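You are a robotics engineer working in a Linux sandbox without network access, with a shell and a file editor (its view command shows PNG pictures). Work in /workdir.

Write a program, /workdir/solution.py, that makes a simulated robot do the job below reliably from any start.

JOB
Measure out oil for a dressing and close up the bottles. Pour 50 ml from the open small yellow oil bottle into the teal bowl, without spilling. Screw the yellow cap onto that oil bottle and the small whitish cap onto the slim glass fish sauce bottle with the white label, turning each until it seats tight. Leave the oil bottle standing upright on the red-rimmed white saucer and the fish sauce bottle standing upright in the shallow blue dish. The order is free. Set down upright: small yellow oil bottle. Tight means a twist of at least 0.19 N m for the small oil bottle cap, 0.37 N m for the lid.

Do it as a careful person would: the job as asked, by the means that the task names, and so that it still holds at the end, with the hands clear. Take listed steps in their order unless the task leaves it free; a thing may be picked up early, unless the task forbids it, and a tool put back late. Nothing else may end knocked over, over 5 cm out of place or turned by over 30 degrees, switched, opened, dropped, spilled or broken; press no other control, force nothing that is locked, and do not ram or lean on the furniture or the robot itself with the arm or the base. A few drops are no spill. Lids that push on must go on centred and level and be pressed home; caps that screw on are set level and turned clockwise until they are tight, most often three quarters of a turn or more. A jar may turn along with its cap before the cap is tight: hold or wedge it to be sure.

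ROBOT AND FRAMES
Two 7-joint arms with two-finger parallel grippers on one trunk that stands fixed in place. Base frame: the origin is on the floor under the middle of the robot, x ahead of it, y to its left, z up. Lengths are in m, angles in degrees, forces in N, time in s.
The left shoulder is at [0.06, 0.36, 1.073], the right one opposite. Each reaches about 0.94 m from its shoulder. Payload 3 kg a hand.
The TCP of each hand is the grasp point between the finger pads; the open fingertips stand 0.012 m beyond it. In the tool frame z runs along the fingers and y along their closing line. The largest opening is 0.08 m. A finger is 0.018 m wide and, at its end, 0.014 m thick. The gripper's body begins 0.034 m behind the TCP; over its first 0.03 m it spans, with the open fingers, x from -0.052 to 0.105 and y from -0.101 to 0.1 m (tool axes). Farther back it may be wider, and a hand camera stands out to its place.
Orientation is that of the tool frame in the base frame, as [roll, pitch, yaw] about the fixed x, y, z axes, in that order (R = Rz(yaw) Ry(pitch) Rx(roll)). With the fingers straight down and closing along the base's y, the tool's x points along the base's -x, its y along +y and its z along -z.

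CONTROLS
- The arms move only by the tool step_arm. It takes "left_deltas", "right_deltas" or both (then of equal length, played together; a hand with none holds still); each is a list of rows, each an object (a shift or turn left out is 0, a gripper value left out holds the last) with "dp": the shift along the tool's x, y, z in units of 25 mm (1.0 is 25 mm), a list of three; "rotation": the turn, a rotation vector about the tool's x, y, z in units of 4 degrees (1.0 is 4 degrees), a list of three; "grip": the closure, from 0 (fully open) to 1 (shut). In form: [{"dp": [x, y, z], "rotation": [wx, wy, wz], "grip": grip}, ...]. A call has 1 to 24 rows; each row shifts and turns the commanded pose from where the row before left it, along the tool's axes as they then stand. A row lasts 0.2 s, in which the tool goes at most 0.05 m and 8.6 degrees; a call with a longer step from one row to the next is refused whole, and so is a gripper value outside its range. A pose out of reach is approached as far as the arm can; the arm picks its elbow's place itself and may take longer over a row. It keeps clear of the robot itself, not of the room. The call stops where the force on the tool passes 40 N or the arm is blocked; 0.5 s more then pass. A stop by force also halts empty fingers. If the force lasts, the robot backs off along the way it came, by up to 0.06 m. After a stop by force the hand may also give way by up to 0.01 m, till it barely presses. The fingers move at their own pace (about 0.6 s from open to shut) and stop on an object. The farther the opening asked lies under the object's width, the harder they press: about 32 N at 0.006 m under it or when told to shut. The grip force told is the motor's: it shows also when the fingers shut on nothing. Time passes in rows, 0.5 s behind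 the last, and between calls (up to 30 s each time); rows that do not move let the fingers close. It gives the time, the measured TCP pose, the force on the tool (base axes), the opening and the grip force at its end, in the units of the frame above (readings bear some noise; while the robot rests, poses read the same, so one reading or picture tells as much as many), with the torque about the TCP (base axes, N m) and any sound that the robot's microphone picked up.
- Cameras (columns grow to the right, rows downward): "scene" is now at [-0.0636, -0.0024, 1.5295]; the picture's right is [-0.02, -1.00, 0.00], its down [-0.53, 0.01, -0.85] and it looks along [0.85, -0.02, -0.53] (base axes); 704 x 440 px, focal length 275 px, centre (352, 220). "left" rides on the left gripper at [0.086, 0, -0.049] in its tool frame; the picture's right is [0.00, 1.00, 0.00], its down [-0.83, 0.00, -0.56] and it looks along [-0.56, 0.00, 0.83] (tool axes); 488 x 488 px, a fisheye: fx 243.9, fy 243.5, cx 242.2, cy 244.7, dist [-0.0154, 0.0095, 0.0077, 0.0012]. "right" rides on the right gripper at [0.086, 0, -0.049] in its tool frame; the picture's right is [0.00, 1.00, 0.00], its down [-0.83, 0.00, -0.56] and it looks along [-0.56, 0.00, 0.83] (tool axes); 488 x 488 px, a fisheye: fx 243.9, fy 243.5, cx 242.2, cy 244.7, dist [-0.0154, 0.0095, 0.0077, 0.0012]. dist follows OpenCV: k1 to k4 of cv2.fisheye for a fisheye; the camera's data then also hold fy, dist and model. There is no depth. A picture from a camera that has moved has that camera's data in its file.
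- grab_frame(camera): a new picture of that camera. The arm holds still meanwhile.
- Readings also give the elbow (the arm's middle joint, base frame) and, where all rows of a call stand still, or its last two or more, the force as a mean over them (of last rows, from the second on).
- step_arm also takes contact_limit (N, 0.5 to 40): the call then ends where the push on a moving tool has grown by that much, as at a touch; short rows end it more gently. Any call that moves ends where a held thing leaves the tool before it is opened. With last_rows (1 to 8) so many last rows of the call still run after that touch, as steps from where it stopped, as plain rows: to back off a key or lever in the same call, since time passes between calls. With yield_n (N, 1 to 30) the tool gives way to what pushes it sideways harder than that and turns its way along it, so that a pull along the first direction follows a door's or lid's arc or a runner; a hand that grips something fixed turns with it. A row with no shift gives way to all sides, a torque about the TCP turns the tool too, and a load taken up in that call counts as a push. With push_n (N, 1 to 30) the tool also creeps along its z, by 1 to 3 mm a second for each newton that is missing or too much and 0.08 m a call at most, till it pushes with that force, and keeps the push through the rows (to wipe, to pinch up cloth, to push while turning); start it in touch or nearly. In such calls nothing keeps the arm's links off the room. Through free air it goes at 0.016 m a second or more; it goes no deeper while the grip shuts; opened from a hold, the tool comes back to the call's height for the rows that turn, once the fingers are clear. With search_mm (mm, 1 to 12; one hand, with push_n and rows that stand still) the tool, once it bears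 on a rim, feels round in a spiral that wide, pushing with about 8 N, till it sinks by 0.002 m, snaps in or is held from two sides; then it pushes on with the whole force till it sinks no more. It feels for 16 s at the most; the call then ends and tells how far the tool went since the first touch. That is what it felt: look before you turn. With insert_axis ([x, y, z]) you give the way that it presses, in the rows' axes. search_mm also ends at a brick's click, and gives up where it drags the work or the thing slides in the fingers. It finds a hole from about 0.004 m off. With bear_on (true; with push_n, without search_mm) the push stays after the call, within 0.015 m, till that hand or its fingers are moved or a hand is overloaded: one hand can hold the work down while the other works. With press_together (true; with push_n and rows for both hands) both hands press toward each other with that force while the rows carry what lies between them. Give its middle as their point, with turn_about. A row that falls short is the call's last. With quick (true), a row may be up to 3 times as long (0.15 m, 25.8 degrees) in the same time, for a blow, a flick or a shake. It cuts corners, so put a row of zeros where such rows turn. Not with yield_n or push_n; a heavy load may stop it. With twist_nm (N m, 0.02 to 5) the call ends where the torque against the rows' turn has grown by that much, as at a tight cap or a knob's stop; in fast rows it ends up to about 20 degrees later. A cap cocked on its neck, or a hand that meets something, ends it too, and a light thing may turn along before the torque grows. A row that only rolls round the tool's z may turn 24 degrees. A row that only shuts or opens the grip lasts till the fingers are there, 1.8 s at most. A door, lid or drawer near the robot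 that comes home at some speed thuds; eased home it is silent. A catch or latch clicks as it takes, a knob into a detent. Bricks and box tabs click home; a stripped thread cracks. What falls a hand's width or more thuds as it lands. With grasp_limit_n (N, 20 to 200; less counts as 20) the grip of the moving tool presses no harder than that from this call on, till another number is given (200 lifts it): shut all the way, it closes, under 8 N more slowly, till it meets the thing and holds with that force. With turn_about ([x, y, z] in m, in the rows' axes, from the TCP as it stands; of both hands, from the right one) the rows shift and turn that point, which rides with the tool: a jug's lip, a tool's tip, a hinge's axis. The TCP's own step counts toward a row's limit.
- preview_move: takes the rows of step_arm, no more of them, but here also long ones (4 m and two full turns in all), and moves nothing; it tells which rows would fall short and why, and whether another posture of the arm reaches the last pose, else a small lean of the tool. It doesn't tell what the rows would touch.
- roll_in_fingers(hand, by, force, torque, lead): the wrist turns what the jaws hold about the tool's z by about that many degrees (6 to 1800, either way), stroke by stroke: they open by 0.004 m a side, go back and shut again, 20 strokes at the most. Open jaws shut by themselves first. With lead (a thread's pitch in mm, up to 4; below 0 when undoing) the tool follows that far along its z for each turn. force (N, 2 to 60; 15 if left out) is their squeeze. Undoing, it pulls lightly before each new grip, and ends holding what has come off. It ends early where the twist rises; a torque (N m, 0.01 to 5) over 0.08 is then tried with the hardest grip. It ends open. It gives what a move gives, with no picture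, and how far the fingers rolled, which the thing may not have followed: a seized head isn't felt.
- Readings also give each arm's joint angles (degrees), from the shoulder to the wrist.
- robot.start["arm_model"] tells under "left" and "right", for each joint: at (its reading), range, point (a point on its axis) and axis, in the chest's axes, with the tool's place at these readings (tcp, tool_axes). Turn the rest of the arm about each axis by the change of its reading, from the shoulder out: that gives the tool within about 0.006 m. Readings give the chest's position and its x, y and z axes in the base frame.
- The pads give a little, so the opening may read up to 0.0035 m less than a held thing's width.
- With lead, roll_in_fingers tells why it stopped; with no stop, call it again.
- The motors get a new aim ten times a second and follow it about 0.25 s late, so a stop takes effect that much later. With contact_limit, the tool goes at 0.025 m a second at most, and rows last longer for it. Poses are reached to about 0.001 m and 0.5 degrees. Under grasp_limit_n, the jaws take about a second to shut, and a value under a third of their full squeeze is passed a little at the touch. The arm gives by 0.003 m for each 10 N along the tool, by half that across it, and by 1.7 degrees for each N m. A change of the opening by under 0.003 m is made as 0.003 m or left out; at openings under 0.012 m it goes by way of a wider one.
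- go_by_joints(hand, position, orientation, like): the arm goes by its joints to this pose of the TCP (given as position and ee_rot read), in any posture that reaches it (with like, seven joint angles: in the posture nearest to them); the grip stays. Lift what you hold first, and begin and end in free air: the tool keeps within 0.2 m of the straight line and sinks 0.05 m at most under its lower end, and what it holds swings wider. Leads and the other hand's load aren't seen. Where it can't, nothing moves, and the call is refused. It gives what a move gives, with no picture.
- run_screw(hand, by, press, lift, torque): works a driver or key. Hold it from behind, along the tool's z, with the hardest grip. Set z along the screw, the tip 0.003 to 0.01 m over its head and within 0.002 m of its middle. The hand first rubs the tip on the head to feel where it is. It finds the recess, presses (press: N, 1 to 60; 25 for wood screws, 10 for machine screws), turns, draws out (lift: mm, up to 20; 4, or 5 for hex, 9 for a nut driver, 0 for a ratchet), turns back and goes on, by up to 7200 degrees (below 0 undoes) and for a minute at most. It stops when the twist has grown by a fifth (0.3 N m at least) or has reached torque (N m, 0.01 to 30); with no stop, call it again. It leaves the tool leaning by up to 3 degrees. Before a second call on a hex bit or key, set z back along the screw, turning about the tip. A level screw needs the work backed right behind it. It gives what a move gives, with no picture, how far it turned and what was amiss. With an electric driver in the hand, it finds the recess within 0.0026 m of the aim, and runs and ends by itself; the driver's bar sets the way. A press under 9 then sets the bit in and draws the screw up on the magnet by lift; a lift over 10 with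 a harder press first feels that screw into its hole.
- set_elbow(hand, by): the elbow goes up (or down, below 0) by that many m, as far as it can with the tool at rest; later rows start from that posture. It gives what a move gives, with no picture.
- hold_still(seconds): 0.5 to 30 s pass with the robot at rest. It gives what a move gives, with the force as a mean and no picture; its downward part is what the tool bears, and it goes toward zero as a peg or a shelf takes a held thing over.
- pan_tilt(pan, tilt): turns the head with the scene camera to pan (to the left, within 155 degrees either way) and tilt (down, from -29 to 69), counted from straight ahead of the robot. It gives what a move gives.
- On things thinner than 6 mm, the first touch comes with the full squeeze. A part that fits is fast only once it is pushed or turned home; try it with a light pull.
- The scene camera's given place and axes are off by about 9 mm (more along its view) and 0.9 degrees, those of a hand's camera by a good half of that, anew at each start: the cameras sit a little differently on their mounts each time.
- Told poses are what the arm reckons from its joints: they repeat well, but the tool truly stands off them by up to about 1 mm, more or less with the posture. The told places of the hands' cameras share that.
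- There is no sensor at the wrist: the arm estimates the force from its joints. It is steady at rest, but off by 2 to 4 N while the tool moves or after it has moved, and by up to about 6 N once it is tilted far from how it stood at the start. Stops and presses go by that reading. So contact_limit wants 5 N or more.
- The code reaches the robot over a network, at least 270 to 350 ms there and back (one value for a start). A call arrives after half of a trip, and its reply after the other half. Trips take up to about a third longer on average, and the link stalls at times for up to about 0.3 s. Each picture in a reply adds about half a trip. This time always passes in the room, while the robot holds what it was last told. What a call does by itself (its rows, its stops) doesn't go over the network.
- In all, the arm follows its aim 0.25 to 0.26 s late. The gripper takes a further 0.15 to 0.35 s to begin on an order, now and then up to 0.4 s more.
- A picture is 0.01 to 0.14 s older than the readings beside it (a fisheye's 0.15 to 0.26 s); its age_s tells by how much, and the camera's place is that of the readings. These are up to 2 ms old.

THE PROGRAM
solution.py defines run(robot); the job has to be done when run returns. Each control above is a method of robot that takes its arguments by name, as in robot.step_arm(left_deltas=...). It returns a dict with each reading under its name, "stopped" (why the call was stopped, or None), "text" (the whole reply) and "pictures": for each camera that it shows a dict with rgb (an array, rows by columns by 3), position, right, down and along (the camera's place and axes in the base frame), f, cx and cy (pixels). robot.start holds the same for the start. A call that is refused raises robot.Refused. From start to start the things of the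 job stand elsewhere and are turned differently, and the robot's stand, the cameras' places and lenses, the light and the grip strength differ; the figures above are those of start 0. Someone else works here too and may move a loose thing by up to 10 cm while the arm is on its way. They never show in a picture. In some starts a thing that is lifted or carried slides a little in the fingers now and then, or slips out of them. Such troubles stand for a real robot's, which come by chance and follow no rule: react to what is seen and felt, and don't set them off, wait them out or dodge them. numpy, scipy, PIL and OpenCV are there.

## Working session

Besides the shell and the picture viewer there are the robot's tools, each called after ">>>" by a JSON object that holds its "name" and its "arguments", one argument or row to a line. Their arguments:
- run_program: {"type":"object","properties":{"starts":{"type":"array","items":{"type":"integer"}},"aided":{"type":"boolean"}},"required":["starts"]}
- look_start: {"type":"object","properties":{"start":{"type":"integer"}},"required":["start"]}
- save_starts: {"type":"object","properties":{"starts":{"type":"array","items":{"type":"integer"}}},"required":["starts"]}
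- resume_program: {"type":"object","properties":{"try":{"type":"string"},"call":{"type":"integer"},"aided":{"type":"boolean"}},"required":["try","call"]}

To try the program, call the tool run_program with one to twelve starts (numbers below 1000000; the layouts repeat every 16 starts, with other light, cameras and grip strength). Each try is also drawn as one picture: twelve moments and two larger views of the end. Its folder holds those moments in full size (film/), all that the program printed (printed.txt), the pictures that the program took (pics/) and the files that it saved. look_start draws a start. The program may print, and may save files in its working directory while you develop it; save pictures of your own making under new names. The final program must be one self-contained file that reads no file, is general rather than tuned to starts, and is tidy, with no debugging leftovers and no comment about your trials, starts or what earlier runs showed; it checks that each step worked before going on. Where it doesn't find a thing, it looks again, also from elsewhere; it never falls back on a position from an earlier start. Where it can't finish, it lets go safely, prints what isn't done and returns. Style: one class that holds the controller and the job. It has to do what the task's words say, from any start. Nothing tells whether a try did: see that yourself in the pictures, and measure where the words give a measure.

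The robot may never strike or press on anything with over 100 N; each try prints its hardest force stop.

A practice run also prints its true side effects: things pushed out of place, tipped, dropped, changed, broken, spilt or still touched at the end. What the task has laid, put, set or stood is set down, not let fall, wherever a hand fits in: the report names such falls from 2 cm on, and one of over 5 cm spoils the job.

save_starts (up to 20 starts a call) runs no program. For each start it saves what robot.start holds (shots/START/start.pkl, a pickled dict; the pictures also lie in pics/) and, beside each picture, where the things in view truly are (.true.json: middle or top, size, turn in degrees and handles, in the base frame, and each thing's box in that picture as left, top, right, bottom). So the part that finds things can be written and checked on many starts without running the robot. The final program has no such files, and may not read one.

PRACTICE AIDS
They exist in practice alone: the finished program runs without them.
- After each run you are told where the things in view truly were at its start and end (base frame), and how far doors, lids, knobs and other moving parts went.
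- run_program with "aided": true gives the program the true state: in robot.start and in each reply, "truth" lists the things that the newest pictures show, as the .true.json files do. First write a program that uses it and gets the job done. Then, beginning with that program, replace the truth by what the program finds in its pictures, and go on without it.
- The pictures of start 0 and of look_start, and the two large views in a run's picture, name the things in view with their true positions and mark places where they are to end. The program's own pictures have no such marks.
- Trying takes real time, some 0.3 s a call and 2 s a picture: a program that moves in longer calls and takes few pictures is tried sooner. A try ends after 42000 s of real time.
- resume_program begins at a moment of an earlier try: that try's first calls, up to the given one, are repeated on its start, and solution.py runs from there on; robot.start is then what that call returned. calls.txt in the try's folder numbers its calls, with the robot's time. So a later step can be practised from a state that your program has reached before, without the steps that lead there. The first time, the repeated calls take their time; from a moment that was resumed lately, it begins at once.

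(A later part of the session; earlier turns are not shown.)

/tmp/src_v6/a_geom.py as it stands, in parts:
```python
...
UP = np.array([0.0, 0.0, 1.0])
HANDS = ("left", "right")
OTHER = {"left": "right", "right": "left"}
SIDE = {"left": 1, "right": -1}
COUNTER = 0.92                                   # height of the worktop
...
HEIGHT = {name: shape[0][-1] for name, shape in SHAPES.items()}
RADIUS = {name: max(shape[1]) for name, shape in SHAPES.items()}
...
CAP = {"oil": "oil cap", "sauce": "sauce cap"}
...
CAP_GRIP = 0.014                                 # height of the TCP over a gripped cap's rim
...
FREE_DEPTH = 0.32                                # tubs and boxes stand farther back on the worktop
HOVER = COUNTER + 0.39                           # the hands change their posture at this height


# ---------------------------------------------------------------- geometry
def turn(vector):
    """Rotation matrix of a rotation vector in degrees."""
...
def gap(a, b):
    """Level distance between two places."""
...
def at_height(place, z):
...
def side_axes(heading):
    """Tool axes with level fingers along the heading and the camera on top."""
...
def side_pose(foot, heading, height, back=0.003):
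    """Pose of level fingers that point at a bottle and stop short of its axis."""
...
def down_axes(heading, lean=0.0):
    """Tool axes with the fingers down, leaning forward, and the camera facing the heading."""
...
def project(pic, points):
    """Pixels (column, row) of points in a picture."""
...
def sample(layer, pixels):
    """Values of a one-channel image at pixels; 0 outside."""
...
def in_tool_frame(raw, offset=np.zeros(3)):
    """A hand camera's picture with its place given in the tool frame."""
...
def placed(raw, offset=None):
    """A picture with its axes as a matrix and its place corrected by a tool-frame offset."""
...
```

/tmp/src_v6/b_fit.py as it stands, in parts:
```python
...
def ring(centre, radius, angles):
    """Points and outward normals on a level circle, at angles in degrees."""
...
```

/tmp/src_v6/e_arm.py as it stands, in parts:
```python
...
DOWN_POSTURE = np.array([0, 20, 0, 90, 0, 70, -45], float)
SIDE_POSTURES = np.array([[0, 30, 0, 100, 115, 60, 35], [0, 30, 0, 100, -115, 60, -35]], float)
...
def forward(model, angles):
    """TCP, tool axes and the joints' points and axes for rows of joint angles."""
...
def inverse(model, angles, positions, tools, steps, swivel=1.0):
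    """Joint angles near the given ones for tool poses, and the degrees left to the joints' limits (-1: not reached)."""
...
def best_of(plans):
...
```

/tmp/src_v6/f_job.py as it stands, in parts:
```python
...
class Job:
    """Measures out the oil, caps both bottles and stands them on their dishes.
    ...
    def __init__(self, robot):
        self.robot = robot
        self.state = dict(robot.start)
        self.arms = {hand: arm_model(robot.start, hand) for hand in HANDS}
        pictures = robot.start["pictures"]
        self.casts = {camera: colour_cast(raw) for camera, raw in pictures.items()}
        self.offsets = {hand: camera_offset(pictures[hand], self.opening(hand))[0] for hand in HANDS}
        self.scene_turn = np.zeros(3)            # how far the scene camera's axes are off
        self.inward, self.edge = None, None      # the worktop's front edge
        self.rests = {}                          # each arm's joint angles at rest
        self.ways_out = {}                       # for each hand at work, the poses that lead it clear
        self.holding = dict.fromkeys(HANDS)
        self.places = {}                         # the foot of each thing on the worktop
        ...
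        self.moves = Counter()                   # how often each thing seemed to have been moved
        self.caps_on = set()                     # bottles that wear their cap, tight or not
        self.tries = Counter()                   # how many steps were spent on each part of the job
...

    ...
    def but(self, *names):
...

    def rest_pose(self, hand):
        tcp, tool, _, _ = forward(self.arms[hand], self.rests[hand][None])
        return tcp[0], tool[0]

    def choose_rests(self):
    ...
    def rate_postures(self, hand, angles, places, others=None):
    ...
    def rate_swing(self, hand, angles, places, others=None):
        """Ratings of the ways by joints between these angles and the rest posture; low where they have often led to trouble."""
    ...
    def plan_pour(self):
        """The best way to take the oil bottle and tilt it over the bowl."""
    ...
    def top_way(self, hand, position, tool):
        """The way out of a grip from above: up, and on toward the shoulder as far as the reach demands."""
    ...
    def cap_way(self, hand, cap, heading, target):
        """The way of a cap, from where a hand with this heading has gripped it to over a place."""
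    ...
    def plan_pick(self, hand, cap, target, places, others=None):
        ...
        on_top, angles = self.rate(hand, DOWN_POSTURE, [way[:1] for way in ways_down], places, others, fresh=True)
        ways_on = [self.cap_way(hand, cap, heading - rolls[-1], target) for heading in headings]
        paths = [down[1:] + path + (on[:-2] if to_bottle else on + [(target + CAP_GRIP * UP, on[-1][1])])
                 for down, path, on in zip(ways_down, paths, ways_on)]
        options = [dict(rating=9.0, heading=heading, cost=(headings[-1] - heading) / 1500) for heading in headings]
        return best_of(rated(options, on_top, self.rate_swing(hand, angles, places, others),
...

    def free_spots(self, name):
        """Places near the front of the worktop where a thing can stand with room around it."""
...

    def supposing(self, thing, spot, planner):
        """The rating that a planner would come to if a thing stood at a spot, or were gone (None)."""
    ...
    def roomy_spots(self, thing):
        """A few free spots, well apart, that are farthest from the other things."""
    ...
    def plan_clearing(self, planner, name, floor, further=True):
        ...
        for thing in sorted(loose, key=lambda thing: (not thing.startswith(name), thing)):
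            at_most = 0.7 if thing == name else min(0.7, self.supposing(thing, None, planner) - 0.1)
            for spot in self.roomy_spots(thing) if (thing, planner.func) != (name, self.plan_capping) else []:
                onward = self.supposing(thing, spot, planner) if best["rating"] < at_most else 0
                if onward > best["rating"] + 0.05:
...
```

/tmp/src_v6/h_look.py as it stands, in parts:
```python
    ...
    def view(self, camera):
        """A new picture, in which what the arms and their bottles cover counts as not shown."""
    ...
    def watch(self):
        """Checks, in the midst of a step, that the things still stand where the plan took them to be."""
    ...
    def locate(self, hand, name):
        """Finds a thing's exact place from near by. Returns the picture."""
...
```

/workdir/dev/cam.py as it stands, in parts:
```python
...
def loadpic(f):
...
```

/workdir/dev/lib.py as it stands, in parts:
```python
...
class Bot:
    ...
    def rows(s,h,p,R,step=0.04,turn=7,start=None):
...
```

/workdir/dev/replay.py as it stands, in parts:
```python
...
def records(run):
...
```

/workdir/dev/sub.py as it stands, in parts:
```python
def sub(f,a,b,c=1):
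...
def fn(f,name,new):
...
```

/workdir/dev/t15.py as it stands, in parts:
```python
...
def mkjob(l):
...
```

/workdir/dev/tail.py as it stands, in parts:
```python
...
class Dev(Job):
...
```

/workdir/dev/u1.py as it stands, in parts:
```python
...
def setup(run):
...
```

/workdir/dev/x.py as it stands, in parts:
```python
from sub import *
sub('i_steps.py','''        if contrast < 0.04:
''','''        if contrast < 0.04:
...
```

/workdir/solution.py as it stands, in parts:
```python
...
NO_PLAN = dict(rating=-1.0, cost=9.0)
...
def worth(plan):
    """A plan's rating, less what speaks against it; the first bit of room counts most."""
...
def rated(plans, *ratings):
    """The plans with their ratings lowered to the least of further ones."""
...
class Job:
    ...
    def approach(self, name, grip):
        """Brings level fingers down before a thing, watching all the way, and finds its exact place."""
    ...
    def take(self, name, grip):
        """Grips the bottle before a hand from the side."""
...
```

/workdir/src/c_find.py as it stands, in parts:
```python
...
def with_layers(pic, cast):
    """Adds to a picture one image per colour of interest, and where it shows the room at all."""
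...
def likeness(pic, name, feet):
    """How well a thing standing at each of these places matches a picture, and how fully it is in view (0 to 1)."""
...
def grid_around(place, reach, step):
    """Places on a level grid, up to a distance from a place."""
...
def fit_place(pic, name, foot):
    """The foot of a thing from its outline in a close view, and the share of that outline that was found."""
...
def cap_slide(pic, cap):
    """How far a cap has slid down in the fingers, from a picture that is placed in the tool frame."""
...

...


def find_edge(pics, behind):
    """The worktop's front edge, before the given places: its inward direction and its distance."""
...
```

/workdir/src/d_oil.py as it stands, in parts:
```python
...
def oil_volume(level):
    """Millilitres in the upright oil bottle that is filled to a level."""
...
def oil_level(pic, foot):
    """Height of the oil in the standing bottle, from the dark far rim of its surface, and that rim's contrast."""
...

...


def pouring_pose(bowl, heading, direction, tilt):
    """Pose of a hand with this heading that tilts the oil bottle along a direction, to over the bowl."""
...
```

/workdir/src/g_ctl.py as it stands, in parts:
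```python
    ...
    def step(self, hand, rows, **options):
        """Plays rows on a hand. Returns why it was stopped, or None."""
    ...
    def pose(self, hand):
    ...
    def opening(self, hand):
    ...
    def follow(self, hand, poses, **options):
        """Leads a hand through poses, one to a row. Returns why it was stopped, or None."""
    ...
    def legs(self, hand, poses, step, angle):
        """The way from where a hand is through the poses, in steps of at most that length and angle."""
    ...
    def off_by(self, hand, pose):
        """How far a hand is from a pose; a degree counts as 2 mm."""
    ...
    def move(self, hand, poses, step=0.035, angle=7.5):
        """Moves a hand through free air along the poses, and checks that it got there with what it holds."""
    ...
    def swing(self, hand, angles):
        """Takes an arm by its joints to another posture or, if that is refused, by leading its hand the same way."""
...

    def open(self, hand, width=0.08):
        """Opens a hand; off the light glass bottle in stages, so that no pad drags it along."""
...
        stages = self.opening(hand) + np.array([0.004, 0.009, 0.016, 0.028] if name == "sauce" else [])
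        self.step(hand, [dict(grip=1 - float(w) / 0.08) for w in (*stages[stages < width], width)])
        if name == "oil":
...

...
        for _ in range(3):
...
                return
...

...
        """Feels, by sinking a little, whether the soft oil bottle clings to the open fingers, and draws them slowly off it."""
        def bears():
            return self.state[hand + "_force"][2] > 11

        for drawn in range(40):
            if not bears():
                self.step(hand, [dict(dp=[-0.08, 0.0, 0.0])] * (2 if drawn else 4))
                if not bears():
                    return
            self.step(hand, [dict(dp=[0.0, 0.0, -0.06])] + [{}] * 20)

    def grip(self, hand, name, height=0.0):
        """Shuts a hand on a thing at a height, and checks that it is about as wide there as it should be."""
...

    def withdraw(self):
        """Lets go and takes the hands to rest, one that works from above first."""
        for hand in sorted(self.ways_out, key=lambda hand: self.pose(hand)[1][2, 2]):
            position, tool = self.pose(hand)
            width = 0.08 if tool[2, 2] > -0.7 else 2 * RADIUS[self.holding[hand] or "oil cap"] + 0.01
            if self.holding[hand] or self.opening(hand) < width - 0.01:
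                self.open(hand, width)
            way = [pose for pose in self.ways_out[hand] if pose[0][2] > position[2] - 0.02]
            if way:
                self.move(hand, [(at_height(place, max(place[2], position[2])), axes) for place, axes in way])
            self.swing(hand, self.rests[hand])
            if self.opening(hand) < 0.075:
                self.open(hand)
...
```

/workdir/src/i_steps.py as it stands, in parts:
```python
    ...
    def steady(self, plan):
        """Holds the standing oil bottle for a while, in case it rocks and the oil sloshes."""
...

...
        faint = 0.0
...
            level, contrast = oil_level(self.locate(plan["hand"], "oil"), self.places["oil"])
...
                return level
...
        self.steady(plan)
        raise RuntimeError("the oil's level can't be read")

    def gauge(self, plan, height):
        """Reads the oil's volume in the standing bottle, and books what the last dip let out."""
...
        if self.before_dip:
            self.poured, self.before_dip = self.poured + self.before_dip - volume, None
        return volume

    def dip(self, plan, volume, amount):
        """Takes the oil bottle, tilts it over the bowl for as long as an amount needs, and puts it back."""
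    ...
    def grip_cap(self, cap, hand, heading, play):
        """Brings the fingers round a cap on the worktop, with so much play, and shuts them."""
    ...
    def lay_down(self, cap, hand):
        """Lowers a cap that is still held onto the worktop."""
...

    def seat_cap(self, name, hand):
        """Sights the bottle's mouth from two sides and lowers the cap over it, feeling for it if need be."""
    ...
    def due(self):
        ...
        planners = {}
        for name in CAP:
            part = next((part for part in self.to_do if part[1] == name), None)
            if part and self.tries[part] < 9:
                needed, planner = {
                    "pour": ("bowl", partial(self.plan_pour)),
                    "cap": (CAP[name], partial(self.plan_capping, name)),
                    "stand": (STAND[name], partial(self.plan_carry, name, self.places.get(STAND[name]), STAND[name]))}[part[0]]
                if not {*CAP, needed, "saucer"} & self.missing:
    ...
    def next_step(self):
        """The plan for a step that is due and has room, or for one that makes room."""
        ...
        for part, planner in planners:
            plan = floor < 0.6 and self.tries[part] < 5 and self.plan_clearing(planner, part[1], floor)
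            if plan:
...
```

```bash
cd /workdir/dev; cat > e1.py <<'P'
from sub import *
sub('c_find.py','''def find_edge(''','''def hollowness(pic, cap, foot):
    """How much darker than its rim a cap is in the middle of its upper end."""
    around = np.arange(0, 360, 10)
    dark = [np.median(sample(pic["dark"], project(pic, ring(foot + HEIGHT[cap] * UP, share * RADIUS[cap], around)[0])))
            for share in (0.3, 0.5, 0.65, 0.82, 0.86, 0.9, 0.94)]
    return float(np.mean(dark[:3]) - min(dark[3:]))


def find_edge(''')
sub('d_oil.py','''def pouring_pose(''','''def oil_bottle_at_hand(pic):
    """Whether the oil bottle stands between the fingers, from a picture that is placed in the tool frame."""
    points = np.array([[x, y, 0.003] for x in (0.03, 0.045, 0.06) for y in (-0.032, 0.032)])
    return sample(pic["oil"], project(pic, points)).mean() > 0.7


def pouring_pose(''')
fn('g_ctl.py','open','''
    def open(self, hand, width=0.08):
        """Opens a hand; off the light glass bottle in stages, so that no pad drags it along."""
        name, self.holding[hand], pose = self.holding[hand], None, self.pose(hand)
        stages = self.opening(hand) + np.array([0.004, 0.009, 0.016, 0.028] if name == "sauce" else [])
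        self.step(hand, [dict(grip=1 - float(w) / 0.08) for w in (*stages[stages < width], width)])
        if name == "oil":
            self.ease_off(hand, pose)
''')
fn('g_ctl.py','ease_off','''
    def ease_off(self, hand, pose):
        """Draws the fingers back from the oil bottle that they held in a pose, and looks whether it has stayed behind."""
        for _ in range(3):
            if self.off_by(hand, pose) > 0.004 or self.opening(hand) < 0.078:
                self.follow(hand, self.legs(hand, [pose], 0.004, 2))
                self.step(hand, [dict(grip=0.0)])
            self.peel(hand)
            self.follow(hand, self.legs(hand, [(pose[0] - 0.047 * pose[1][:, 2], pose[1])], 0.015, 2))
            if not oil_bottle_at_hand(in_tool_frame(self.view(hand), self.offsets[hand])):
                return
        self.holding[hand] = "oil"
        raise RuntimeError("the oil bottle clings to the fingers")

    def peel(self, hand):
        """Feels, by sinking a little, whether the soft oil bottle clings to the open fingers, and draws them slowly off it."""
        def bears():
            return self.state[hand + "_force"][2] > 11

        for drawn in range(40):
            if not bears():
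                self.step(hand, [dict(dp=[-0.08, 0.0, 0.0])] * (2 if drawn else 4))
                if not bears():
                    return
            self.step(hand, [dict(dp=[0.0, 0.0, -0.06])] + [{}] * 20)
''')
fn('i_steps.py','gauge','''
    def read_level(self, plan, height):
        """The oil's level in the standing bottle; a faint one has to show alike from a second height."""
        faint = 0.0
        for rise in (0.0, 0.02):
            self.move(plan["hand"], [side_pose(self.places["oil"], plan["heading"], height + rise, 0.045)], 0.02)
            level, contrast = oil_level(self.locate(plan["hand"], "oil"), self.places["oil"])
            if contrast > 0.04 or contrast > 0.015 and abs(level - faint) < 0.0008:
                return level
            faint = level
        self.steady(plan)
        raise RuntimeError("the oil's level can't be read")

    def gauge(self, plan, height):
        """Reads the oil's volume in the standing bottle, and books what the last dip let out."""
        volume = oil_volume(self.read_level(plan, height))
        if self.before_dip:
            self.poured, self.before_dip = self.poured + self.before_dip - volume, None
        return volume
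''')
P
python e1.py; diff -r ../src /tmp/src_v6 | grep -c '^[<>]'; cat > u3.py <<'P'
from replay import *
import collections
res=collections.defaultdict(list)
for run in sorted(os.path.basename(d) for d in glob.glob('/workdir/runs/04[01]_*')):
    for r in records(run):
        c=r['camera']
        if 'pick_cap' in r['stack'] and 'locate' in r['stack'] and r['state'][c+'_position'][2]<0.98:
            pic=with_layers(placed(loadpic(r['file']),r['offsets'][c]),r['casts'][c])
            cap=min((k for k in CAP.values() if k in r['places']),key=lambda k:gap(r['places'][k],r['state'][c+'_position']))
            f,sh=fit_place(pic,cap,r['places'][cap]); res[cap].append(round(hollowness(pic,cap,f),3))
for k in res: print(k,sorted(res[k]))
from u1 import setup
get=setup('043_start506')
for n in '291_left 350_left 414_left 477_left 542_left 662_left'.split():
    pic,off=get(n); feet=grid_around(at_height(pic['position'],COUNTER),0.12,0.002); f=feet[likeness(pic,'oil cap',feet)[0].argmax()]
    f,sh=fit_place(pic,'oil cap',f); print(n,f,sh,hollowness(pic,'oil cap',f))
P
python u3.py
```

```text
52
sauce cap [-0.09, -0.087, -0.083, -0.053, -0.044, -0.044, -0.025, -0.024, -0.023, -0.022, -0.018, -0.014, -0.013, -0.006, -0.006, -0.003, -0.002, 0.0, 0.0, 0.001, 0.008, 0.01, 0.014, 0.015, 0.027, 0.03, 0.041, 0.074, 0.08]
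oil cap [-0.029, -0.023, -0.02, -0.018, -0.018, -0.018, -0.017, -0.013, -0.01, -0.009, -0.009, -0.008, -0.007, -0.006, -0.006, -0.006, -0.004, -0.003, -0.002, -0.001, 0.004, 0.009, 0.017, 0.044, 0.055, 0.068]
291_left [0.4664 0.6149 0.92  ] 0.9074074074074074 -0.015755653381347656
350_left [0.4645 0.6096 0.92  ] 0.9814814814814815 0.961594820022583
414_left [0.465  0.6106 0.92  ] 1.0 0.6267714500427246
477_left [0.4659 0.6086 0.92  ] 1.0 0.8580436706542969
542_left [0.4676 0.61   0.92  ] 1.0 0.5302371978759766
662_left [0.5085 0.5301 0.92  ] 1.0 0.6899814605712891/tmp/all_src.py:75: RuntimeWarning: invalid value encountered in divide
  return vector / np.linalg.norm(vector, axis=-1, keepdims=True)
```

```bash
cd /workdir/dev; cat t15.py; cat devjob.py; cat par.sh; cat sum.sh
```

```text
from common import *
import time,types
LAY=pickle.load(open('/workdir/dev/layouts.pkl','rb'))
def mkjob(l):
    d,T=shot(l%16); P,n,dist=LAY[l%16]; side=np.cross(UP,n); P={k:v.copy() for k,v in P.items()}
    u0=P['oil cap']@side
    P['sauce cap']=(dist+0.067)*n+(u0-0.33)*side+COUNTER*UP
    if l>=16:
        r=np.random.default_rng(l); k=list(SHAPES)[r.integers(7)]; p0=P[k]
        while 1:
            P[k]=p0+r.uniform(.04,.1)*towards(r.uniform(0,360))
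            if all(gap(P[a],P[k])>RADIUS[a]+RADIUS[k]+0.02 for a in P if a!=k) and RADIUS[k]<P[k]@n-dist<max(0.3-RADIUS[k],p0@n-dist) and P[k]@side>u0-0.57+RADIUS[k]: break
    j=Job(types.SimpleNamespace(start=d)); j.places=P; j.inward=n; j.edge=dist; j.missing=set(); j.choose_rests(); j.what=k if l>=16 else ''; return j
def play(j,stop=99):
    line=''
    for k in range(min(stop,14)):
        if not j.to_do: break
        try: p=j.next_step()
        except RuntimeError: line+=' FAIL '+str([a+b for a,b in j.to_do]); break
        f=p['step'].__name__; name=p['name']; n=''.join(w[0] for w in name.split()); r=' %s %.2f'%(p['hand'][0],p['rating'])
        if f=='pour': line+='|pour'+r; j.to_do.remove(('pour',name))
        elif f=='cap': line+=f"|cap {n}"+r; j.to_do.remove(('cap',name)); del j.places[CAP[name]]; j.caps_on.add(name)
        else:
            line+=f"|{'put' if p.get('onto') else 'MV'} {n}"+r; j.places[name]=p['target']
            if p.get('onto'): j.to_do.remove(('stand',name)); j.places[name]=p['target']+.004*UP
            elif name in CAP and ('stand',name) not in j.to_do: j.to_do.append(('stand',name))
    return line.replace('0.','.')
if __name__=='__main__':
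  for l in map(int,sys.argv[1:]):
    j=mkjob(l); t0=time.time(); print(l,j.what+play(j),'%.0fs'%(time.time()-t0),flush=True)
from common import *
import time,os,traceback
TN={'oil':'small oil bottle','oil cap':'small oil bottle cap','bowl':'cheese bowl','saucer':'saucer','sauce':'fish sauce bottle','sauce cap':'lid','dish':'shallow dish'}
NT={v:k for k,v in TN.items()}
class Dev(Job):
    def __init__(s,robot):
        s.log=open('log.txt','w',buffering=1); s.n=0; s.T={}; s.t0=time.time(); s.start=int(os.getcwd().split('start')[-1]); super().__init__(robot); s.note_truth(robot.start)
    def say(s,*a): print(*a,file=s.log)
    def note_truth(s,r):
        for t in r.get('truth') or []:
            if t['name'] in NT: s.T[NT[t['name']]]=t
    def call(s,control,**k):
        t0=time.time(); r=super().call(control,**k); s.n+=1
        if control=='grab_frame': s.say(s.n,'pic',k['camera']); return r
        h=k.get('hand') or ('left' if 'left_deltas' in k else 'right' if 'right_deltas' in k else None)
        extra=[l for l in r['text'].split('\n') if not l.startswith(('left_','right_','chest','head','t:')) and 'joints allow' not in l]
        o={a:b for a,b in k.items() if a not in ('left_deltas','right_deltas','hand','position','orientation','like')}
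        for hh in ([h] if h else HANDS):
            g=lambda x:s.state[hh+'_'+x]
            s.say(s.n,control[:5],hh[0],'t%.1f w%.0f'%(s.state['t'],time.time()-t0),g('position'),'F',g('force'),'Tz',g('torque')[2],'g',g('gripper_width'),g('finger_force'),'q',[round(x) for x in g('joint angles')],o or '',(r['stopped'] or '')[:150],extra or '')
        return r
#!/bin/bash
# par.sh script args... : two processes
s=$1; shift; a=(); b=(); i=0; for x in "$@"; do if ((i%2)); then b+=($x); else a+=($x); fi; ((i++)); done
export OMP_NUM_THREADS=1 OPENBLAS_NUM_THREADS=1
python $s "${a[@]}" > /tmp/a.txt 2>&1 & python $s "${b[@]}" > /tmp/b.txt 2>&1; wait; cat /tmp/a.txt /tmp/b.txt
#!/bin/bash
# sum.sh run starts...
r=$1; shift
for s in "$@"; do echo -n "== $s: "; grep -h 'STEP\|Trouble\|GAUGE\|ROLL\|heard\|END\|ABORT\|REFUSED\|Error\|held thing' /workdir/runs/${r}_start$s/log.txt | sed -E "s/.*heard: ([a-z ,]*).*/HEARD \1/; s/.*held thing.*/LEFT-TOOL/; s/'//g; s/STEP (.*) t([0-9]+) w.*rating: ([0-9.]+).*/\n \1 t\2 r\3/; s/ \(\)//; s/GAUGE ([0-9.]+) poured ([0-9.-]+).*/G\2/; s/ *ROLL (-?[0-9]+) z [0-9.]+ *$/R\1/; s/ *ROLL (-?[0-9]+) z .*/R\1!/; s/Trouble: /T:/; s/fish sauce bottle/sauce/; s/ where it.*//" | cut -c1-90 | tr '\n' '|' | sed 's/||/\n/g; s/|/ /g'; echo; done
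```

```bash
cd /workdir/dev; cat > u4.py <<'P'
from t15 import *
for l in (0,10):
  j=mkjob(l)
  for x,z in ((0.42,1.36),(0.48,1.36),(0.48,1.42)):
    for hand in HANDS:
      for roll in (-45,0,45,90):
        tool=side_axes(-90*SIDE[hand])@turn([0,0,roll]); p=np.array([x,0,z])
        a,m=inverse(j.arms[hand],SIDE_POSTURES,np.tile(p-0.07*tool[:,2],(2,1)),np.tile(tool,(2,1,1)),30,0.0)
        i=m.argmax(); b,m2=inverse(j.arms[hand],a[i][None],p[None],tool[None],10)
        print(l,x,z,hand,roll,m.round(),a[i].round(),m2.round(),j.rate_swing(hand,a[i][None],j.places).round(2),j.rate_postures(hand,b,j.places).round(2))
P
python u4.py
```

```text
0 0.42 1.36 left -45 [-1. -1.] [ 17. -34.   0. 136.  94.  74. 119.] [-1.] [2.] [2.38]
0 0.42 1.36 left 0 [38. -1.] [ 17. -34.   0. 136.  94.  74.  77.] [42.] [2.] [2.36]
0 0.42 1.36 left 45 [38. -1.] [ 17. -34.   0. 136.  94.  74.  32.] [42.] [2.] [2.36]
0 0.42 1.36 left 90 [38. -1.] [ 17. -34.   0. 136.  94.  74. -13.] [42.] [2.] [2.36]
0 0.42 1.36 right -45 [38. -1.] [ 17. -34.   0. 136.  94.  74.  32.] [42.] [1.77] [2.36]
0 0.42 1.36 right 0 [38. -1.] [ 17. -34.   0. 136.  94.  74.  77.] [42.] [1.77] [2.36]
0 0.42 1.36 right 45 [-1. -1.] [ 17. -34.   0. 136.  94.  74. 119.] [-1.] [1.77] [2.38]
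0 0.42 1.36 right 90 [-1. -1.] [ 17. -34.   0. 136.  94.  74. 119.] [-1.] [1.77] [2.61]
0 0.48 1.36 left -45 [-1. -1.] [ 14. -23.   0. 127.  93.  76. 119.] [-1.] [2.] [2.46]
0 0.48 1.36 left 0 [44. -1.] [ 14. -23.   0. 127.  93.  76.  75.] [44.] [2.] [2.45]
0 0.48 1.36 left 45 [47. -1.] [ 14. -23.   0. 127.  93.  76.  30.] [51.] [2.] [2.45]
0 0.48 1.36 left 90 [47. -1.] [ 14. -23.   0. 127.  93.  76. -15.] [51.] [2.] [2.45]
0 0.48 1.36 right -45 [47. -1.] [ 14. -23.   0. 127.  93.  77.  30.] [51.] [1.82] [2.45]
0 0.48 1.36 right 0 [44. -1.] [ 14. -23.   0. 127.  93.  77.  75.] [44.] [1.82] [2.45]
0 0.48 1.36 right 45 [-1. -1.] [ 14. -23.   0. 127.  93.  77. 119.] [-1.] [1.82] [2.45]
0 0.48 1.36 right 90 [-1. 14.] [  14.  -23.    0.  127.   93.   77. -195.] [14.] [1.82] [2.45]
0 0.48 1.42 left -45 [-1. -1.] [ 14. -23.   0. 120.  92.  76. 119.] [-1.] [2.] [2.51]
0 0.48 1.42 left 0 [36. -1.] [ 14. -23.   0. 120.  92.  76.  83.] [37.] [2.] [2.48]
0 0.48 1.42 left 45 [54. -1.] [ 14. -23.   0. 120.  92.  76.  38.] [58.] [2.] [2.48]
0 0.48 1.42 left 90 [54. -1.] [ 14. -23.   0. 120.  92.  76.  -7.] [58.] [2.] [2.48]
0 0.48 1.42 right -45 [54. -1.] [ 14. -23.   0. 120.  92.  76.  38.] [58.] [1.82] [2.47]
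0 0.48 1.42 right 0 [36. -1.] [ 14. -23.   0. 120.  92.  76.  83.] [37.] [1.82] [2.47]
0 0.48 1.42 right 45 [-1. -1.] [ 14. -23.   0. 120.  92.  76. 119.] [-1.] [1.82] [2.5]
0 0.48 1.42 right 90 [-1. 22.] [  14.  -23.    0.  120.   92.   76. -187.] [21.] [1.82] [2.47]
10 0.42 1.36 left -45 [-1. -1.] [ 17. -34.   0. 136.  94.  74. 119.] [-1.] [1.] [2.38]
10 0.42 1.36 left 0 [38. -1.] [ 17. -34.   0. 136.  94.  74.  77.] [42.] [1.] [2.36]
10 0.42 1.36 left 45 [38. -1.] [ 17. -34.   0. 136.  94.  74.  32.] [42.] [1.] [2.36]
10 0.42 1.36 left 90 [38. -1.] [ 17. -34.   0. 136.  94.  74. -13.] [42.] [1.] [2.36]
10 0.42 1.36 right -45 [38. -1.] [ 17. -34.   0. 136.  94.  74.  32.] [42.] [1.74] [2.36]
10 0.42 1.36 right 0 [38. -1.] [ 17. -34.   0. 136.  94.  74.  77.] [42.] [1.74] [2.36]
10 0.42 1.36 right 45 [-1. -1.] [ 17. -34.   0. 136.  94.  74. 119.] [-1.] [1.74] [2.38]
10 0.42 1.36 right 90 [-1. -1.] [ 17. -34.   0. 136.  94.  74. 119.] [-1.] [1.74] [2.61]
10 0.48 1.36 left -45 [-1. -1.] [ 14. -23.   0. 127.  93.  76. 119.] [-1.] [1.16] [2.46]
10 0.48 1.36 left 0 [44. -1.] [ 14. -23.   0. 127.  93.  76.  75.] [44.] [1.16] [2.45]
10 0.48 1.36 left 45 [47. -1.] [ 14. -23.   0. 127.  93.  76.  30.] [51.] [1.16] [2.45]
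10 0.48 1.36 left 90 [47. -1.] [ 14. -23.   0. 127.  93.  76. -15.] [51.] [1.16] [2.45]
10 0.48 1.36 right -45 [47. -1.] [ 14. -23.   0. 127.  93.  77.  30.] [51.] [1.81] [2.45]
10 0.48 1.36 right 0 [44. -1.] [ 14. -23.   0. 127.  93.  77.  75.] [44.] [1.81] [2.45]
10 0.48 1.36 right 45 [-1. -1.] [ 14. -23.   0. 127.  93.  77. 119.] [-1.] [1.81] [2.45]
10 0.48 1.36 right 90 [-1. 14.] [  14.  -23.    0.  127.   93.   77. -195.] [14.] [1.81] [2.45]
10 0.48 1.42 left -45 [-1. -1.] [ 14. -23.   0. 120.  92.  76. 119.] [-1.] [1.16] [2.51]
10 0.48 1.42 left 0 [36. -1.] [ 14. -23.   0. 120.  92.  76.  83.] [37.] [1.16] [2.48]
10 0.48 1.42 left 45 [54. -1.] [ 14. -23.   0. 120.  92.  76.  38.] [58.] [1.16] [2.48]
10 0.48 1.42 left 90 [54. -1.] [ 14. -23.   0. 120.  92.  76.  -7.] [58.] [1.16] [2.48]
10 0.48 1.42 right -45 [54. -1.] [ 14. -23.   0. 120.  92.  76.  38.] [58.] [1.8] [2.47]
10 0.48 1.42 right 0 [36. -1.] [ 14. -23.   0. 120.  92.  76.  83.] [37.] [1.8] [2.47]
10 0.48 1.42 right 45 [-1. -1.] [ 14. -23.   0. 120.  92.  76. 119.] [-1.] [1.8] [2.5]
10 0.48 1.42 right 90 [-1. 22.] [  14.  -23.    0.  120.   92.   76. -187.] [21.] [1.8] [2.47]
```

```bash
cd /workdir/dev; cat > e2.py <<'P'
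from sub import *
sub('a_geom.py','''HOVER = COUNTER + 0.39                           # the hands change their posture at this height
''','''HOVER = COUNTER + 0.39                           # the hands change their posture at this height
MEETING = np.array([0.45, 0.0, COUNTER + 0.46])  # where a cap goes from hand to hand
''')
sub('f_job.py','''        self.caps_on = set() ''','''        self.overturned = set()                  # caps that lie hollow side up
        self.caps_on = set() ''')
sub('f_job.py','''    def rest_pose(self, hand):
        tcp, tool, _, _ = forward(self.arms[hand], self.rests[hand][None])
        return tcp[0], tool[0]
''','''    def posture(self, hand, kind, pose):
        """Joint angles for a pose, in the kind of posture that the given ones have."""
        return inverse(self.arms[hand], kind[None], pose[0][None], pose[1][None], 25, 0.0)[0][0]
''')
sub('f_job.py','''        ways_on = [self.cap_way(hand, cap, heading - rolls[-1], target) for heading in headings]
        paths = [down[1:] + path + (on[:-2] if to_bottle else on + [(target + CAP_GRIP * UP, on[-1][1])])
                 for down, path, on in zip(ways_down, paths, ways_on)]
''','''        ways_on = [self.cap_way(hand, cap, heading - rolls[-1], target) for heading in headings]
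        ways_on = [on[:-2] if to_bottle else on + [(target + CAP_GRIP * UP, on[-1][1])] for on in ways_on]
        paths = [down[1:] + path + ([] if target is source else on) for down, path, on in zip(ways_down, paths, ways_on)]
''')
fn('f_job.py','supposing','''
    def plan_turning(self, cap):
        """The best way to pick up an overturned cap with one hand and lay it down with the other."""
        here, places = self.places[cap], self.but(cap)
        reaches = [dict(self.supposing(cap, spot, partial(self.plan_pick, hand, cap, spot, places)), hand=hand, spot=spot)
                   for hand in HANDS for spot in [here] + self.roomy_spots(cap)]
        options = [dict(pick, end=end, rating=min(pick["rating"], end["rating"], 1), cost=gap(here, end["spot"]))
                   for pick in reaches for end in reaches if pick["spot"] is here and pick["hand"] != end["hand"]]
        return dict(best_of(options), step=self.turn_cap_over, name=cap)

    def supposing(self, thing, spot, planner):
        """The plan that a planner would come to if a thing stood at a spot, or were gone (None)."""
        places, self.places = self.places, self.but(thing) | ({} if spot is None else {thing: spot})
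        plan = planner()
        self.places = places
        return plan
''')
sub('f_job.py','self.supposing(thing, None, planner) - 0.1','self.supposing(thing, None, planner)["rating"] - 0.1')
sub('f_job.py','self.supposing(thing, spot, planner) if','self.supposing(thing, spot, planner)["rating"] if')
fn('i_steps.py','pick_cap','''
    def hover(self, hand, place, heading):
        """Takes a hand to the top of its way down to a place on the worktop. Returns that way."""
        way = self.top_way(hand, place + CAP_GRIP * UP, down_axes(heading))
        self.swing(hand, self.posture(hand, DOWN_POSTURE, way[-1]))
        self.ways_out[hand] = way
        return way[::-1]

    def pick_cap(self, cap, hand, heading):
        """Grips a cap from above, if it lies the way up that the plan took it to."""
        way = self.hover(hand, self.places[cap], heading)
        self.watch()
        self.move(hand, way[1:2])
        self.watch()
        self.locate(hand, cap)
        self.move(hand, [(self.places[cap] + (CAP_GRIP + 0.03) * UP, down_axes(heading))])
        pic = self.locate(hand, cap)
        if (hollowness(pic, cap, self.places[cap]) > 0.2) != (cap in self.overturned):
            self.overturned ^= {cap}
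            raise RuntimeError(f"the {cap} lies the other way up")
        self.grip_cap(cap, hand, heading, 0.02)
''')
sub('i_steps.py','''    def seat_cap(''','''    def hand_over(self, cap, giver, taker):
        """Passes a cap from hand to hand, which turns it over: the fingers point at each other, crosswise."""
        def meeting(hand, back):
            tool = side_axes(-90 * SIDE[hand]) @ turn([0, 0, 90 * (hand == "left")])
            return MEETING - (CAP_GRIP - HEIGHT[cap] / 2 + back) * tool[:, 2], tool

        for hand in (taker, giver):
            self.swing(hand, self.posture(hand, SIDE_POSTURES[0], meeting(hand, 0.08)))
            self.ways_out[hand] = [meeting(hand, 0.08)]
        self.open(taker, 2 * RADIUS[cap] + 0.02)
        slide = cap_slide(in_tool_frame(self.view(giver), self.offsets[giver]), cap)
        self.move(giver, [meeting(giver, max(slide, 0))], 0.02)
        self.move(taker, [meeting(taker, 0)], 0.012)
        self.grip(taker, cap)
        self.open(giver, 2 * RADIUS[cap] + 0.02)
        self.overturned ^= {cap}

    def turn_cap_over(self, cap, plan):
        """Picks up an overturned cap and hands it over; the hand that has it in the end lays it down."""
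        giver = plan["hand"]
        self.pick_cap(cap, giver, plan["heading"])
        try:
            self.retire(giver)
            self.hand_over(cap, giver, OTHER[giver])
        finally:
            for reach in (plan, plan["end"]):
                hand = reach["hand"]
                if self.holding[hand]:
                    self.retire(OTHER[hand])
                    self.retire(hand)
                    self.move(hand, self.hover(hand, reach["spot"], reach["heading"]), 0.03)
                    self.lay_down(cap, hand)

    def seat_cap(''')
sub('g_ctl.py','''    def withdraw(self):
        """Lets go and takes the hands to rest, one that works from above first."""
        for hand in sorted(self.ways_out, key=lambda hand: self.pose(hand)[1][2, 2]):
            position, tool = self.pose(hand)
            width = 0.08 if tool[2, 2] > -0.7 else 2 * RADIUS[self.holding[hand] or "oil cap"] + 0.01
            if self.holding[hand] or self.opening(hand) < width - 0.01:
                self.open(hand, width)
            way = [pose for pose in self.ways_out[hand] if pose[0][2] > position[2] - 0.02]
            if way:
                self.move(hand, [(at_height(place, max(place[2], position[2])), axes) for place, axes in way])
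            self.swing(hand, self.rests[hand])
''','''    def retire(self, hand):
        """Takes a hand to rest, by what is left of its way out."""
        z = self.pose(hand)[0][2]
        way = [(at_height(place, max(place[2], z)), axes) for place, axes in self.ways_out.get(hand, []) if place[2] > z - 0.02]
        if way:
            self.move(hand, way)
        self.swing(hand, self.rests[hand])

    def withdraw(self):
        """Lets go and takes the hands to rest, one that works from above first."""
        for slope, hand in sorted((self.pose(hand)[1][2, 2], hand) for hand in self.ways_out):
            width = 0.08 if slope > -0.7 else 2 * RADIUS[self.holding[hand] or "oil cap"] + 0.01
            if self.holding[hand] or self.opening(hand) < width - 0.01:
                self.open(hand, width)
            self.retire(hand)
''')
sub('i_steps.py','''            if part and self.tries[part] < 9:
                needed, planner = {
                    "pour": ("bowl", partial(self.plan_pour)),
                    "cap": (CAP[name], partial(self.plan_capping, name)),
''','''            if part and self.tries[part] < 12:
                needed, planner = {
                    "pour": ("bowl", partial(self.plan_pour)),
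                    "cap": (cap, partial(self.plan_turning, cap) if cap in self.overturned else partial(self.plan_capping, name)),
''')
sub('i_steps.py','''        for name in CAP:
            part = next(''','''        for name, cap in CAP.items():
            part = next(''')
sub('i_steps.py','self.tries[part] < 5','self.tries[part] < 8')
P
python e2.py; grep -n "rest_pose" ../src/*; cd ..; ./build.sh; cd dev; cat > u5.py <<'P'
from t15 import *
for l in map(int,sys.argv[1:]):
    j=mkjob(l); t0=time.time(); line=''; j.to_do.pop(0); flipped=set()
    for k in range(20):
        if not j.to_do: break
        try: p=j.next_step()
        except RuntimeError: line+=' FAIL '+str([a+b for a,b in j.to_do]); break
        f=p['step'].__name__; name=p['name']; n=''.join(w[0] for w in name.split()); r=' %s %.2f'%(p['hand'][0],p['rating'])
        if f=='cap' and name not in flipped: flipped.add(name); j.overturned.add(CAP[name]); j.tries[('cap',name)]+=1; line+='|drop'
        elif f=='turn_cap_over': line+=f"|TURN {n}"+r+' d%.2f'%p['cost']; j.overturned.remove(name); j.places[name]=p['end']['spot']
        elif f=='cap': line+=f"|cap {n}"+r; j.to_do.remove(('cap',name)); del j.places[CAP[name]]; j.caps_on.add(name)
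        else:
            line+=f"|{'put' if p.get('onto') else 'MV'} {n}"+r; j.places[name]=p['target']
            if p.get('onto'): j.to_do.remove(('stand',name)); j.places[name]=p['target']+.004*UP
            elif name in CAP and ('stand',name) not in j.to_do: j.to_do.append(('stand',name))
    print(l,line.replace('0.','.'),'%.0fs'%(time.time()-t0),flush=True)
P
timeout 560 ./par.sh u5.py 10 11 0 1 2 3 5 7 12 13
```

```text
1736 solution.py
Traceback (most recent call last):
  File "/workdir/dev/u5.py", line 6, in <module>
    try: p=j.next_step()
           ~~~~~~~~~~~^^
  File "/tmp/all_src.py", line 1700, in next_step
    plan = floor < 0.6 and self.tries[part] < 8 and self.plan_clearing(planner, part[1], floor)
                                                    ~~~~~~~~~~~~~~~~~~^^^^^^^^^^^^^^^^^^^^^^^^^
  File "/tmp/all_src.py", line 1011, in plan_clearing
    at_most = 0.7 if thing == name else min(0.7, self.supposing(thing, None, planner)["rating"] - 0.1)
                                                 ~~~~~~~~~~~~~~^^^^^^^^^^^^^^^^^^^^^^
  File "/tmp/all_src.py", line 990, in supposing
    plan = planner()
  File "/tmp/all_src.py", line 980, in plan_turning
    here, places = self.places[cap], self.but(cap)
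                   ~~~~~~~~~~~^^^^^
KeyError: 'oil cap'
Traceback (most recent call last):
  File "/workdir/dev/u5.py", line 6, in <module>
    try: p=j.next_step()
           ~~~~~~~~~~~^^
  File "/tmp/all_src.py", line 1700, in next_step
    plan = floor < 0.6 and self.tries[part] < 8 and self.plan_clearing(planner, part[1], floor)
                                                    ~~~~~~~~~~~~~~~~~~^^^^^^^^^^^^^^^^^^^^^^^^^
  File "/tmp/all_src.py", line 1011, in plan_clearing
    at_most = 0.7 if thing == name else min(0.7, self.supposing(thing, None, planner)["rating"] - 0.1)
                                                 ~~~~~~~~~~~~~~^^^^^^^^^^^^^^^^^^^^^^
  File "/tmp/all_src.py", line 990, in supposing
    plan = planner()
  File "/tmp/all_src.py", line 980, in plan_turning
    here, places = self.places[cap], self.but(cap)
                   ~~~~~~~~~~~^^^^^
KeyError: 'sauce cap'
```

```bash
cd /workdir/dev; python - <<'P'
from sub import *
sub('f_job.py','''            at_most = 0.7 if thing == name else min(0.7, self.supposing(thing, None, planner)["rating"] - 0.1)
''','''            needed = thing in (name, *planner.args[:1])
            at_most = 0.7 if needed else min(0.7, self.supposing(thing, None, planner)["rating"] - 0.1)
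''')
P
timeout 560 ./par.sh u5.py 10 11 0 1 2 3 5 7 12 13
```

```text
10 |MV s l .79|MV o l .79|drop FAIL ['capoil', 'standoil', 'capsauce', 'standsauce'] 45s
0 |MV o l 1.10|drop|TURN oc l .71 d.08|cap o l .89|put o l .77|MV s r .80|drop|TURN sc l 1.00 d.00|cap s r .80|put s l 1.60 20s
2 |MV s l .79|drop|TURN sc l .89 d.00|cap s r .79|put s r 1.47|MV o l .97|drop|TURN oc l 1.00 d.28|MV oc r .86|MV o l .86|cap o r .86|put o l .77 43s
5 |MV o l .58|drop|MV o r 1.00|TURN oc l 1.00 d.08|MV o r .86|cap o l .86|put o l .77|MV s l 1.03|drop|TURN sc r 1.00 d.25|cap s l .80|put s r 1.34 32s
12 |MV o l .92|drop|TURN oc l .83 d.07|cap o l .41|put o l .72|MV s r 1.07|drop|TURN sc l 1.00 d.00|cap s r 1.07|put s r 1.60 13s
11 |MV o l .61|drop|TURN oc l .75 d.52|MV s l .56|MV sc l .56|MV s l .69|drop|MV o l .60|TURN sc l .60 d.25|MV s r .51|cap s l .51|put s l .64|MV oc r .70|MV oc l .70|MV o l .82|cap o l .82|put o l .19 252s
1 |drop|TURN sc r 1.00 d.27|cap s l 1.10|put s r 1.60|MV o l 1.04|drop|TURN oc l 1.00 d.30|MV o l .44|cap o r .44|put o l .77 20s
3 |MV o l 1.10|drop|TURN oc l 1.00 d.49|MV sc r 1.10|MV o l 1.10|cap o r 1.10|put o l .66|MV s r 1.10|drop|TURN sc r .78 d.08|cap s r .82|put s r 1.60 51s
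7 |drop|MV o l 1.00|TURN oc l 1.00 d.16|MV oc l 1.05|MV o l 1.05|cap o l 1.05|put o l .77|MV s r 1.10|drop|TURN sc l 1.00 d.00|cap s r 1.10|put s r 1.30 65s
13 |MV oc l .98|MV o l .98|drop|TURN oc l 1.00 d.55|cap o r .73|put o l .77|MV s r .64|MV sc r .64|drop|TURN sc r .86 d.51|cap s l .60|put s r 1.46 134s
```

```bash
cd /workdir/dev; python - <<'P'
from sub import *
fn('f_job.py','plan_turning','''
    def plan_turning(self, cap):
        """The best way to pick up an overturned cap with one hand and lay it down with the other."""
        here, places, best = self.places[cap], self.but(cap), NO_PLAN

        def reach(hand, spot):
            return dict(self.supposing(cap, spot, partial(self.plan_pick, hand, cap, spot, places)), hand=hand, spot=spot)

        for hand in HANDS:
            pick = reach(hand, here)
            for spot in [here] + sorted(self.free_spots(cap), key=partial(gap, here)):
                option = dict(pick, rating=min(pick["rating"], 0.8), cost=gap(here, spot))
                if worth(option) > worth(best) + 0.05:
                    end = reach(OTHER[hand], spot)
                    best = best_of([best] + rated([dict(option, end=end)], [end["rating"]]))
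        return dict(best, step=self.turn_cap_over, name=cap)
''')
P
timeout 200 ./par.sh u5.py 0 1 2 3 10 13; cd ..; ./build.sh dev; cat >> solution.py <<'P'

_hollow=hollowness; FORCE=[False]
def hollowness(pic,cap,foot):
    r=_hollow(pic,cap,foot); print('  HOLLOW',cap,'%.3f'%r); return 1.0 if FORCE[0] else r
def test(s):
    start=int(os.getcwd().split('start')[-1])
    name={608:'oil',609:'sauce',612:'sauce',616:'oil',620:'sauce',622:'sauce',623:'oil'}.get(start)
    s.survey()
    if name:
        s.to_do=[('cap',name),('stand','oil'),('stand','sauce')]
        due=s.due; s.due=lambda:{k:v for k,v in due().items() if k[0]=='cap'}
        s.overturned.add(CAP[name]); FORCE[0]=True
        turn_over=s.turn_cap_over
        def turn_cap_over(cap,plan):
            turn_over(cap,plan); FORCE[0]=False
        s.turn_cap_over=turn_cap_over
        seat_cap=s.seat_cap
        def grip_cap(cap,hand,heading,play,g=s.grip_cap):
            if play<0.015 and start not in (608,620): raise KeyboardInterrupt
            g(cap,hand,heading,play)
        s.grip_cap=grip_cap
        def survey(sv=s.survey):
            if len(s.to_do)==2: raise KeyboardInterrupt
            sv()
        s.survey=survey
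        Job.run(s)
    else:
        plan=s.plan_pour(); h=plan['hand']
        s.approach('oil',plan)
        for height in (0.09,0.11,0.13): s.read_level(plan,height)
        s.take('oil',plan)
        st=s.step; skip=[2]
        def step(hand,rows,**k):
            if 'grip' in rows[0] and skip[0]: skip[0]-=1; rows=[{}]
            return st(hand,rows,**k)
        s.step=step; peel=s.peel; n=[0]
        def fake(hand):
            n[0]+=1
            if n[0]>1: peel(hand)
        s.peel=fake
        s.withdraw(); s.survey()
Dev.run=test
P
```

```text
1829 solution.py
```

```bash
cat /tmp/a.txt /tmp/b.txt; pgrep -af "u5.py"
```

```text
0 |MV o l 1.10|drop|TURN oc l .80 d.07|cap o l .89|put o l .77|MV s r .80|drop|TURN sc l .80 d.00|cap s r .80|put s l 1.60 20s
2 |MV s l .79|drop|TURN sc l .80 d.00|cap s r .79|put s r 1.47|MV o l .97|drop|TURN oc l .80 d.28|MV oc r .86|MV o l .86|cap o r .86|put o l .77 43s
10 |MV s l .79|MV o l .79|drop FAIL ['capoil', 'standoil', 'capsauce', 'standsauce'] 73s
1 |drop|TURN sc r .80 d.04|cap s r .80|put s r 1.60|MV o l 1.04|drop|TURN oc l .80 d.27|MV oc r .87|MV o l .94|cap o r .94|put o l .77 27s
```

```bash
cd /workdir/dev; (OMP_NUM_THREADS=1 OPENBLAS_NUM_THREADS=1 nohup nice python u5.py 3 13 5 7 11 > /tmp/c.txt 2>&1 &)
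```

```text
(no output)
```

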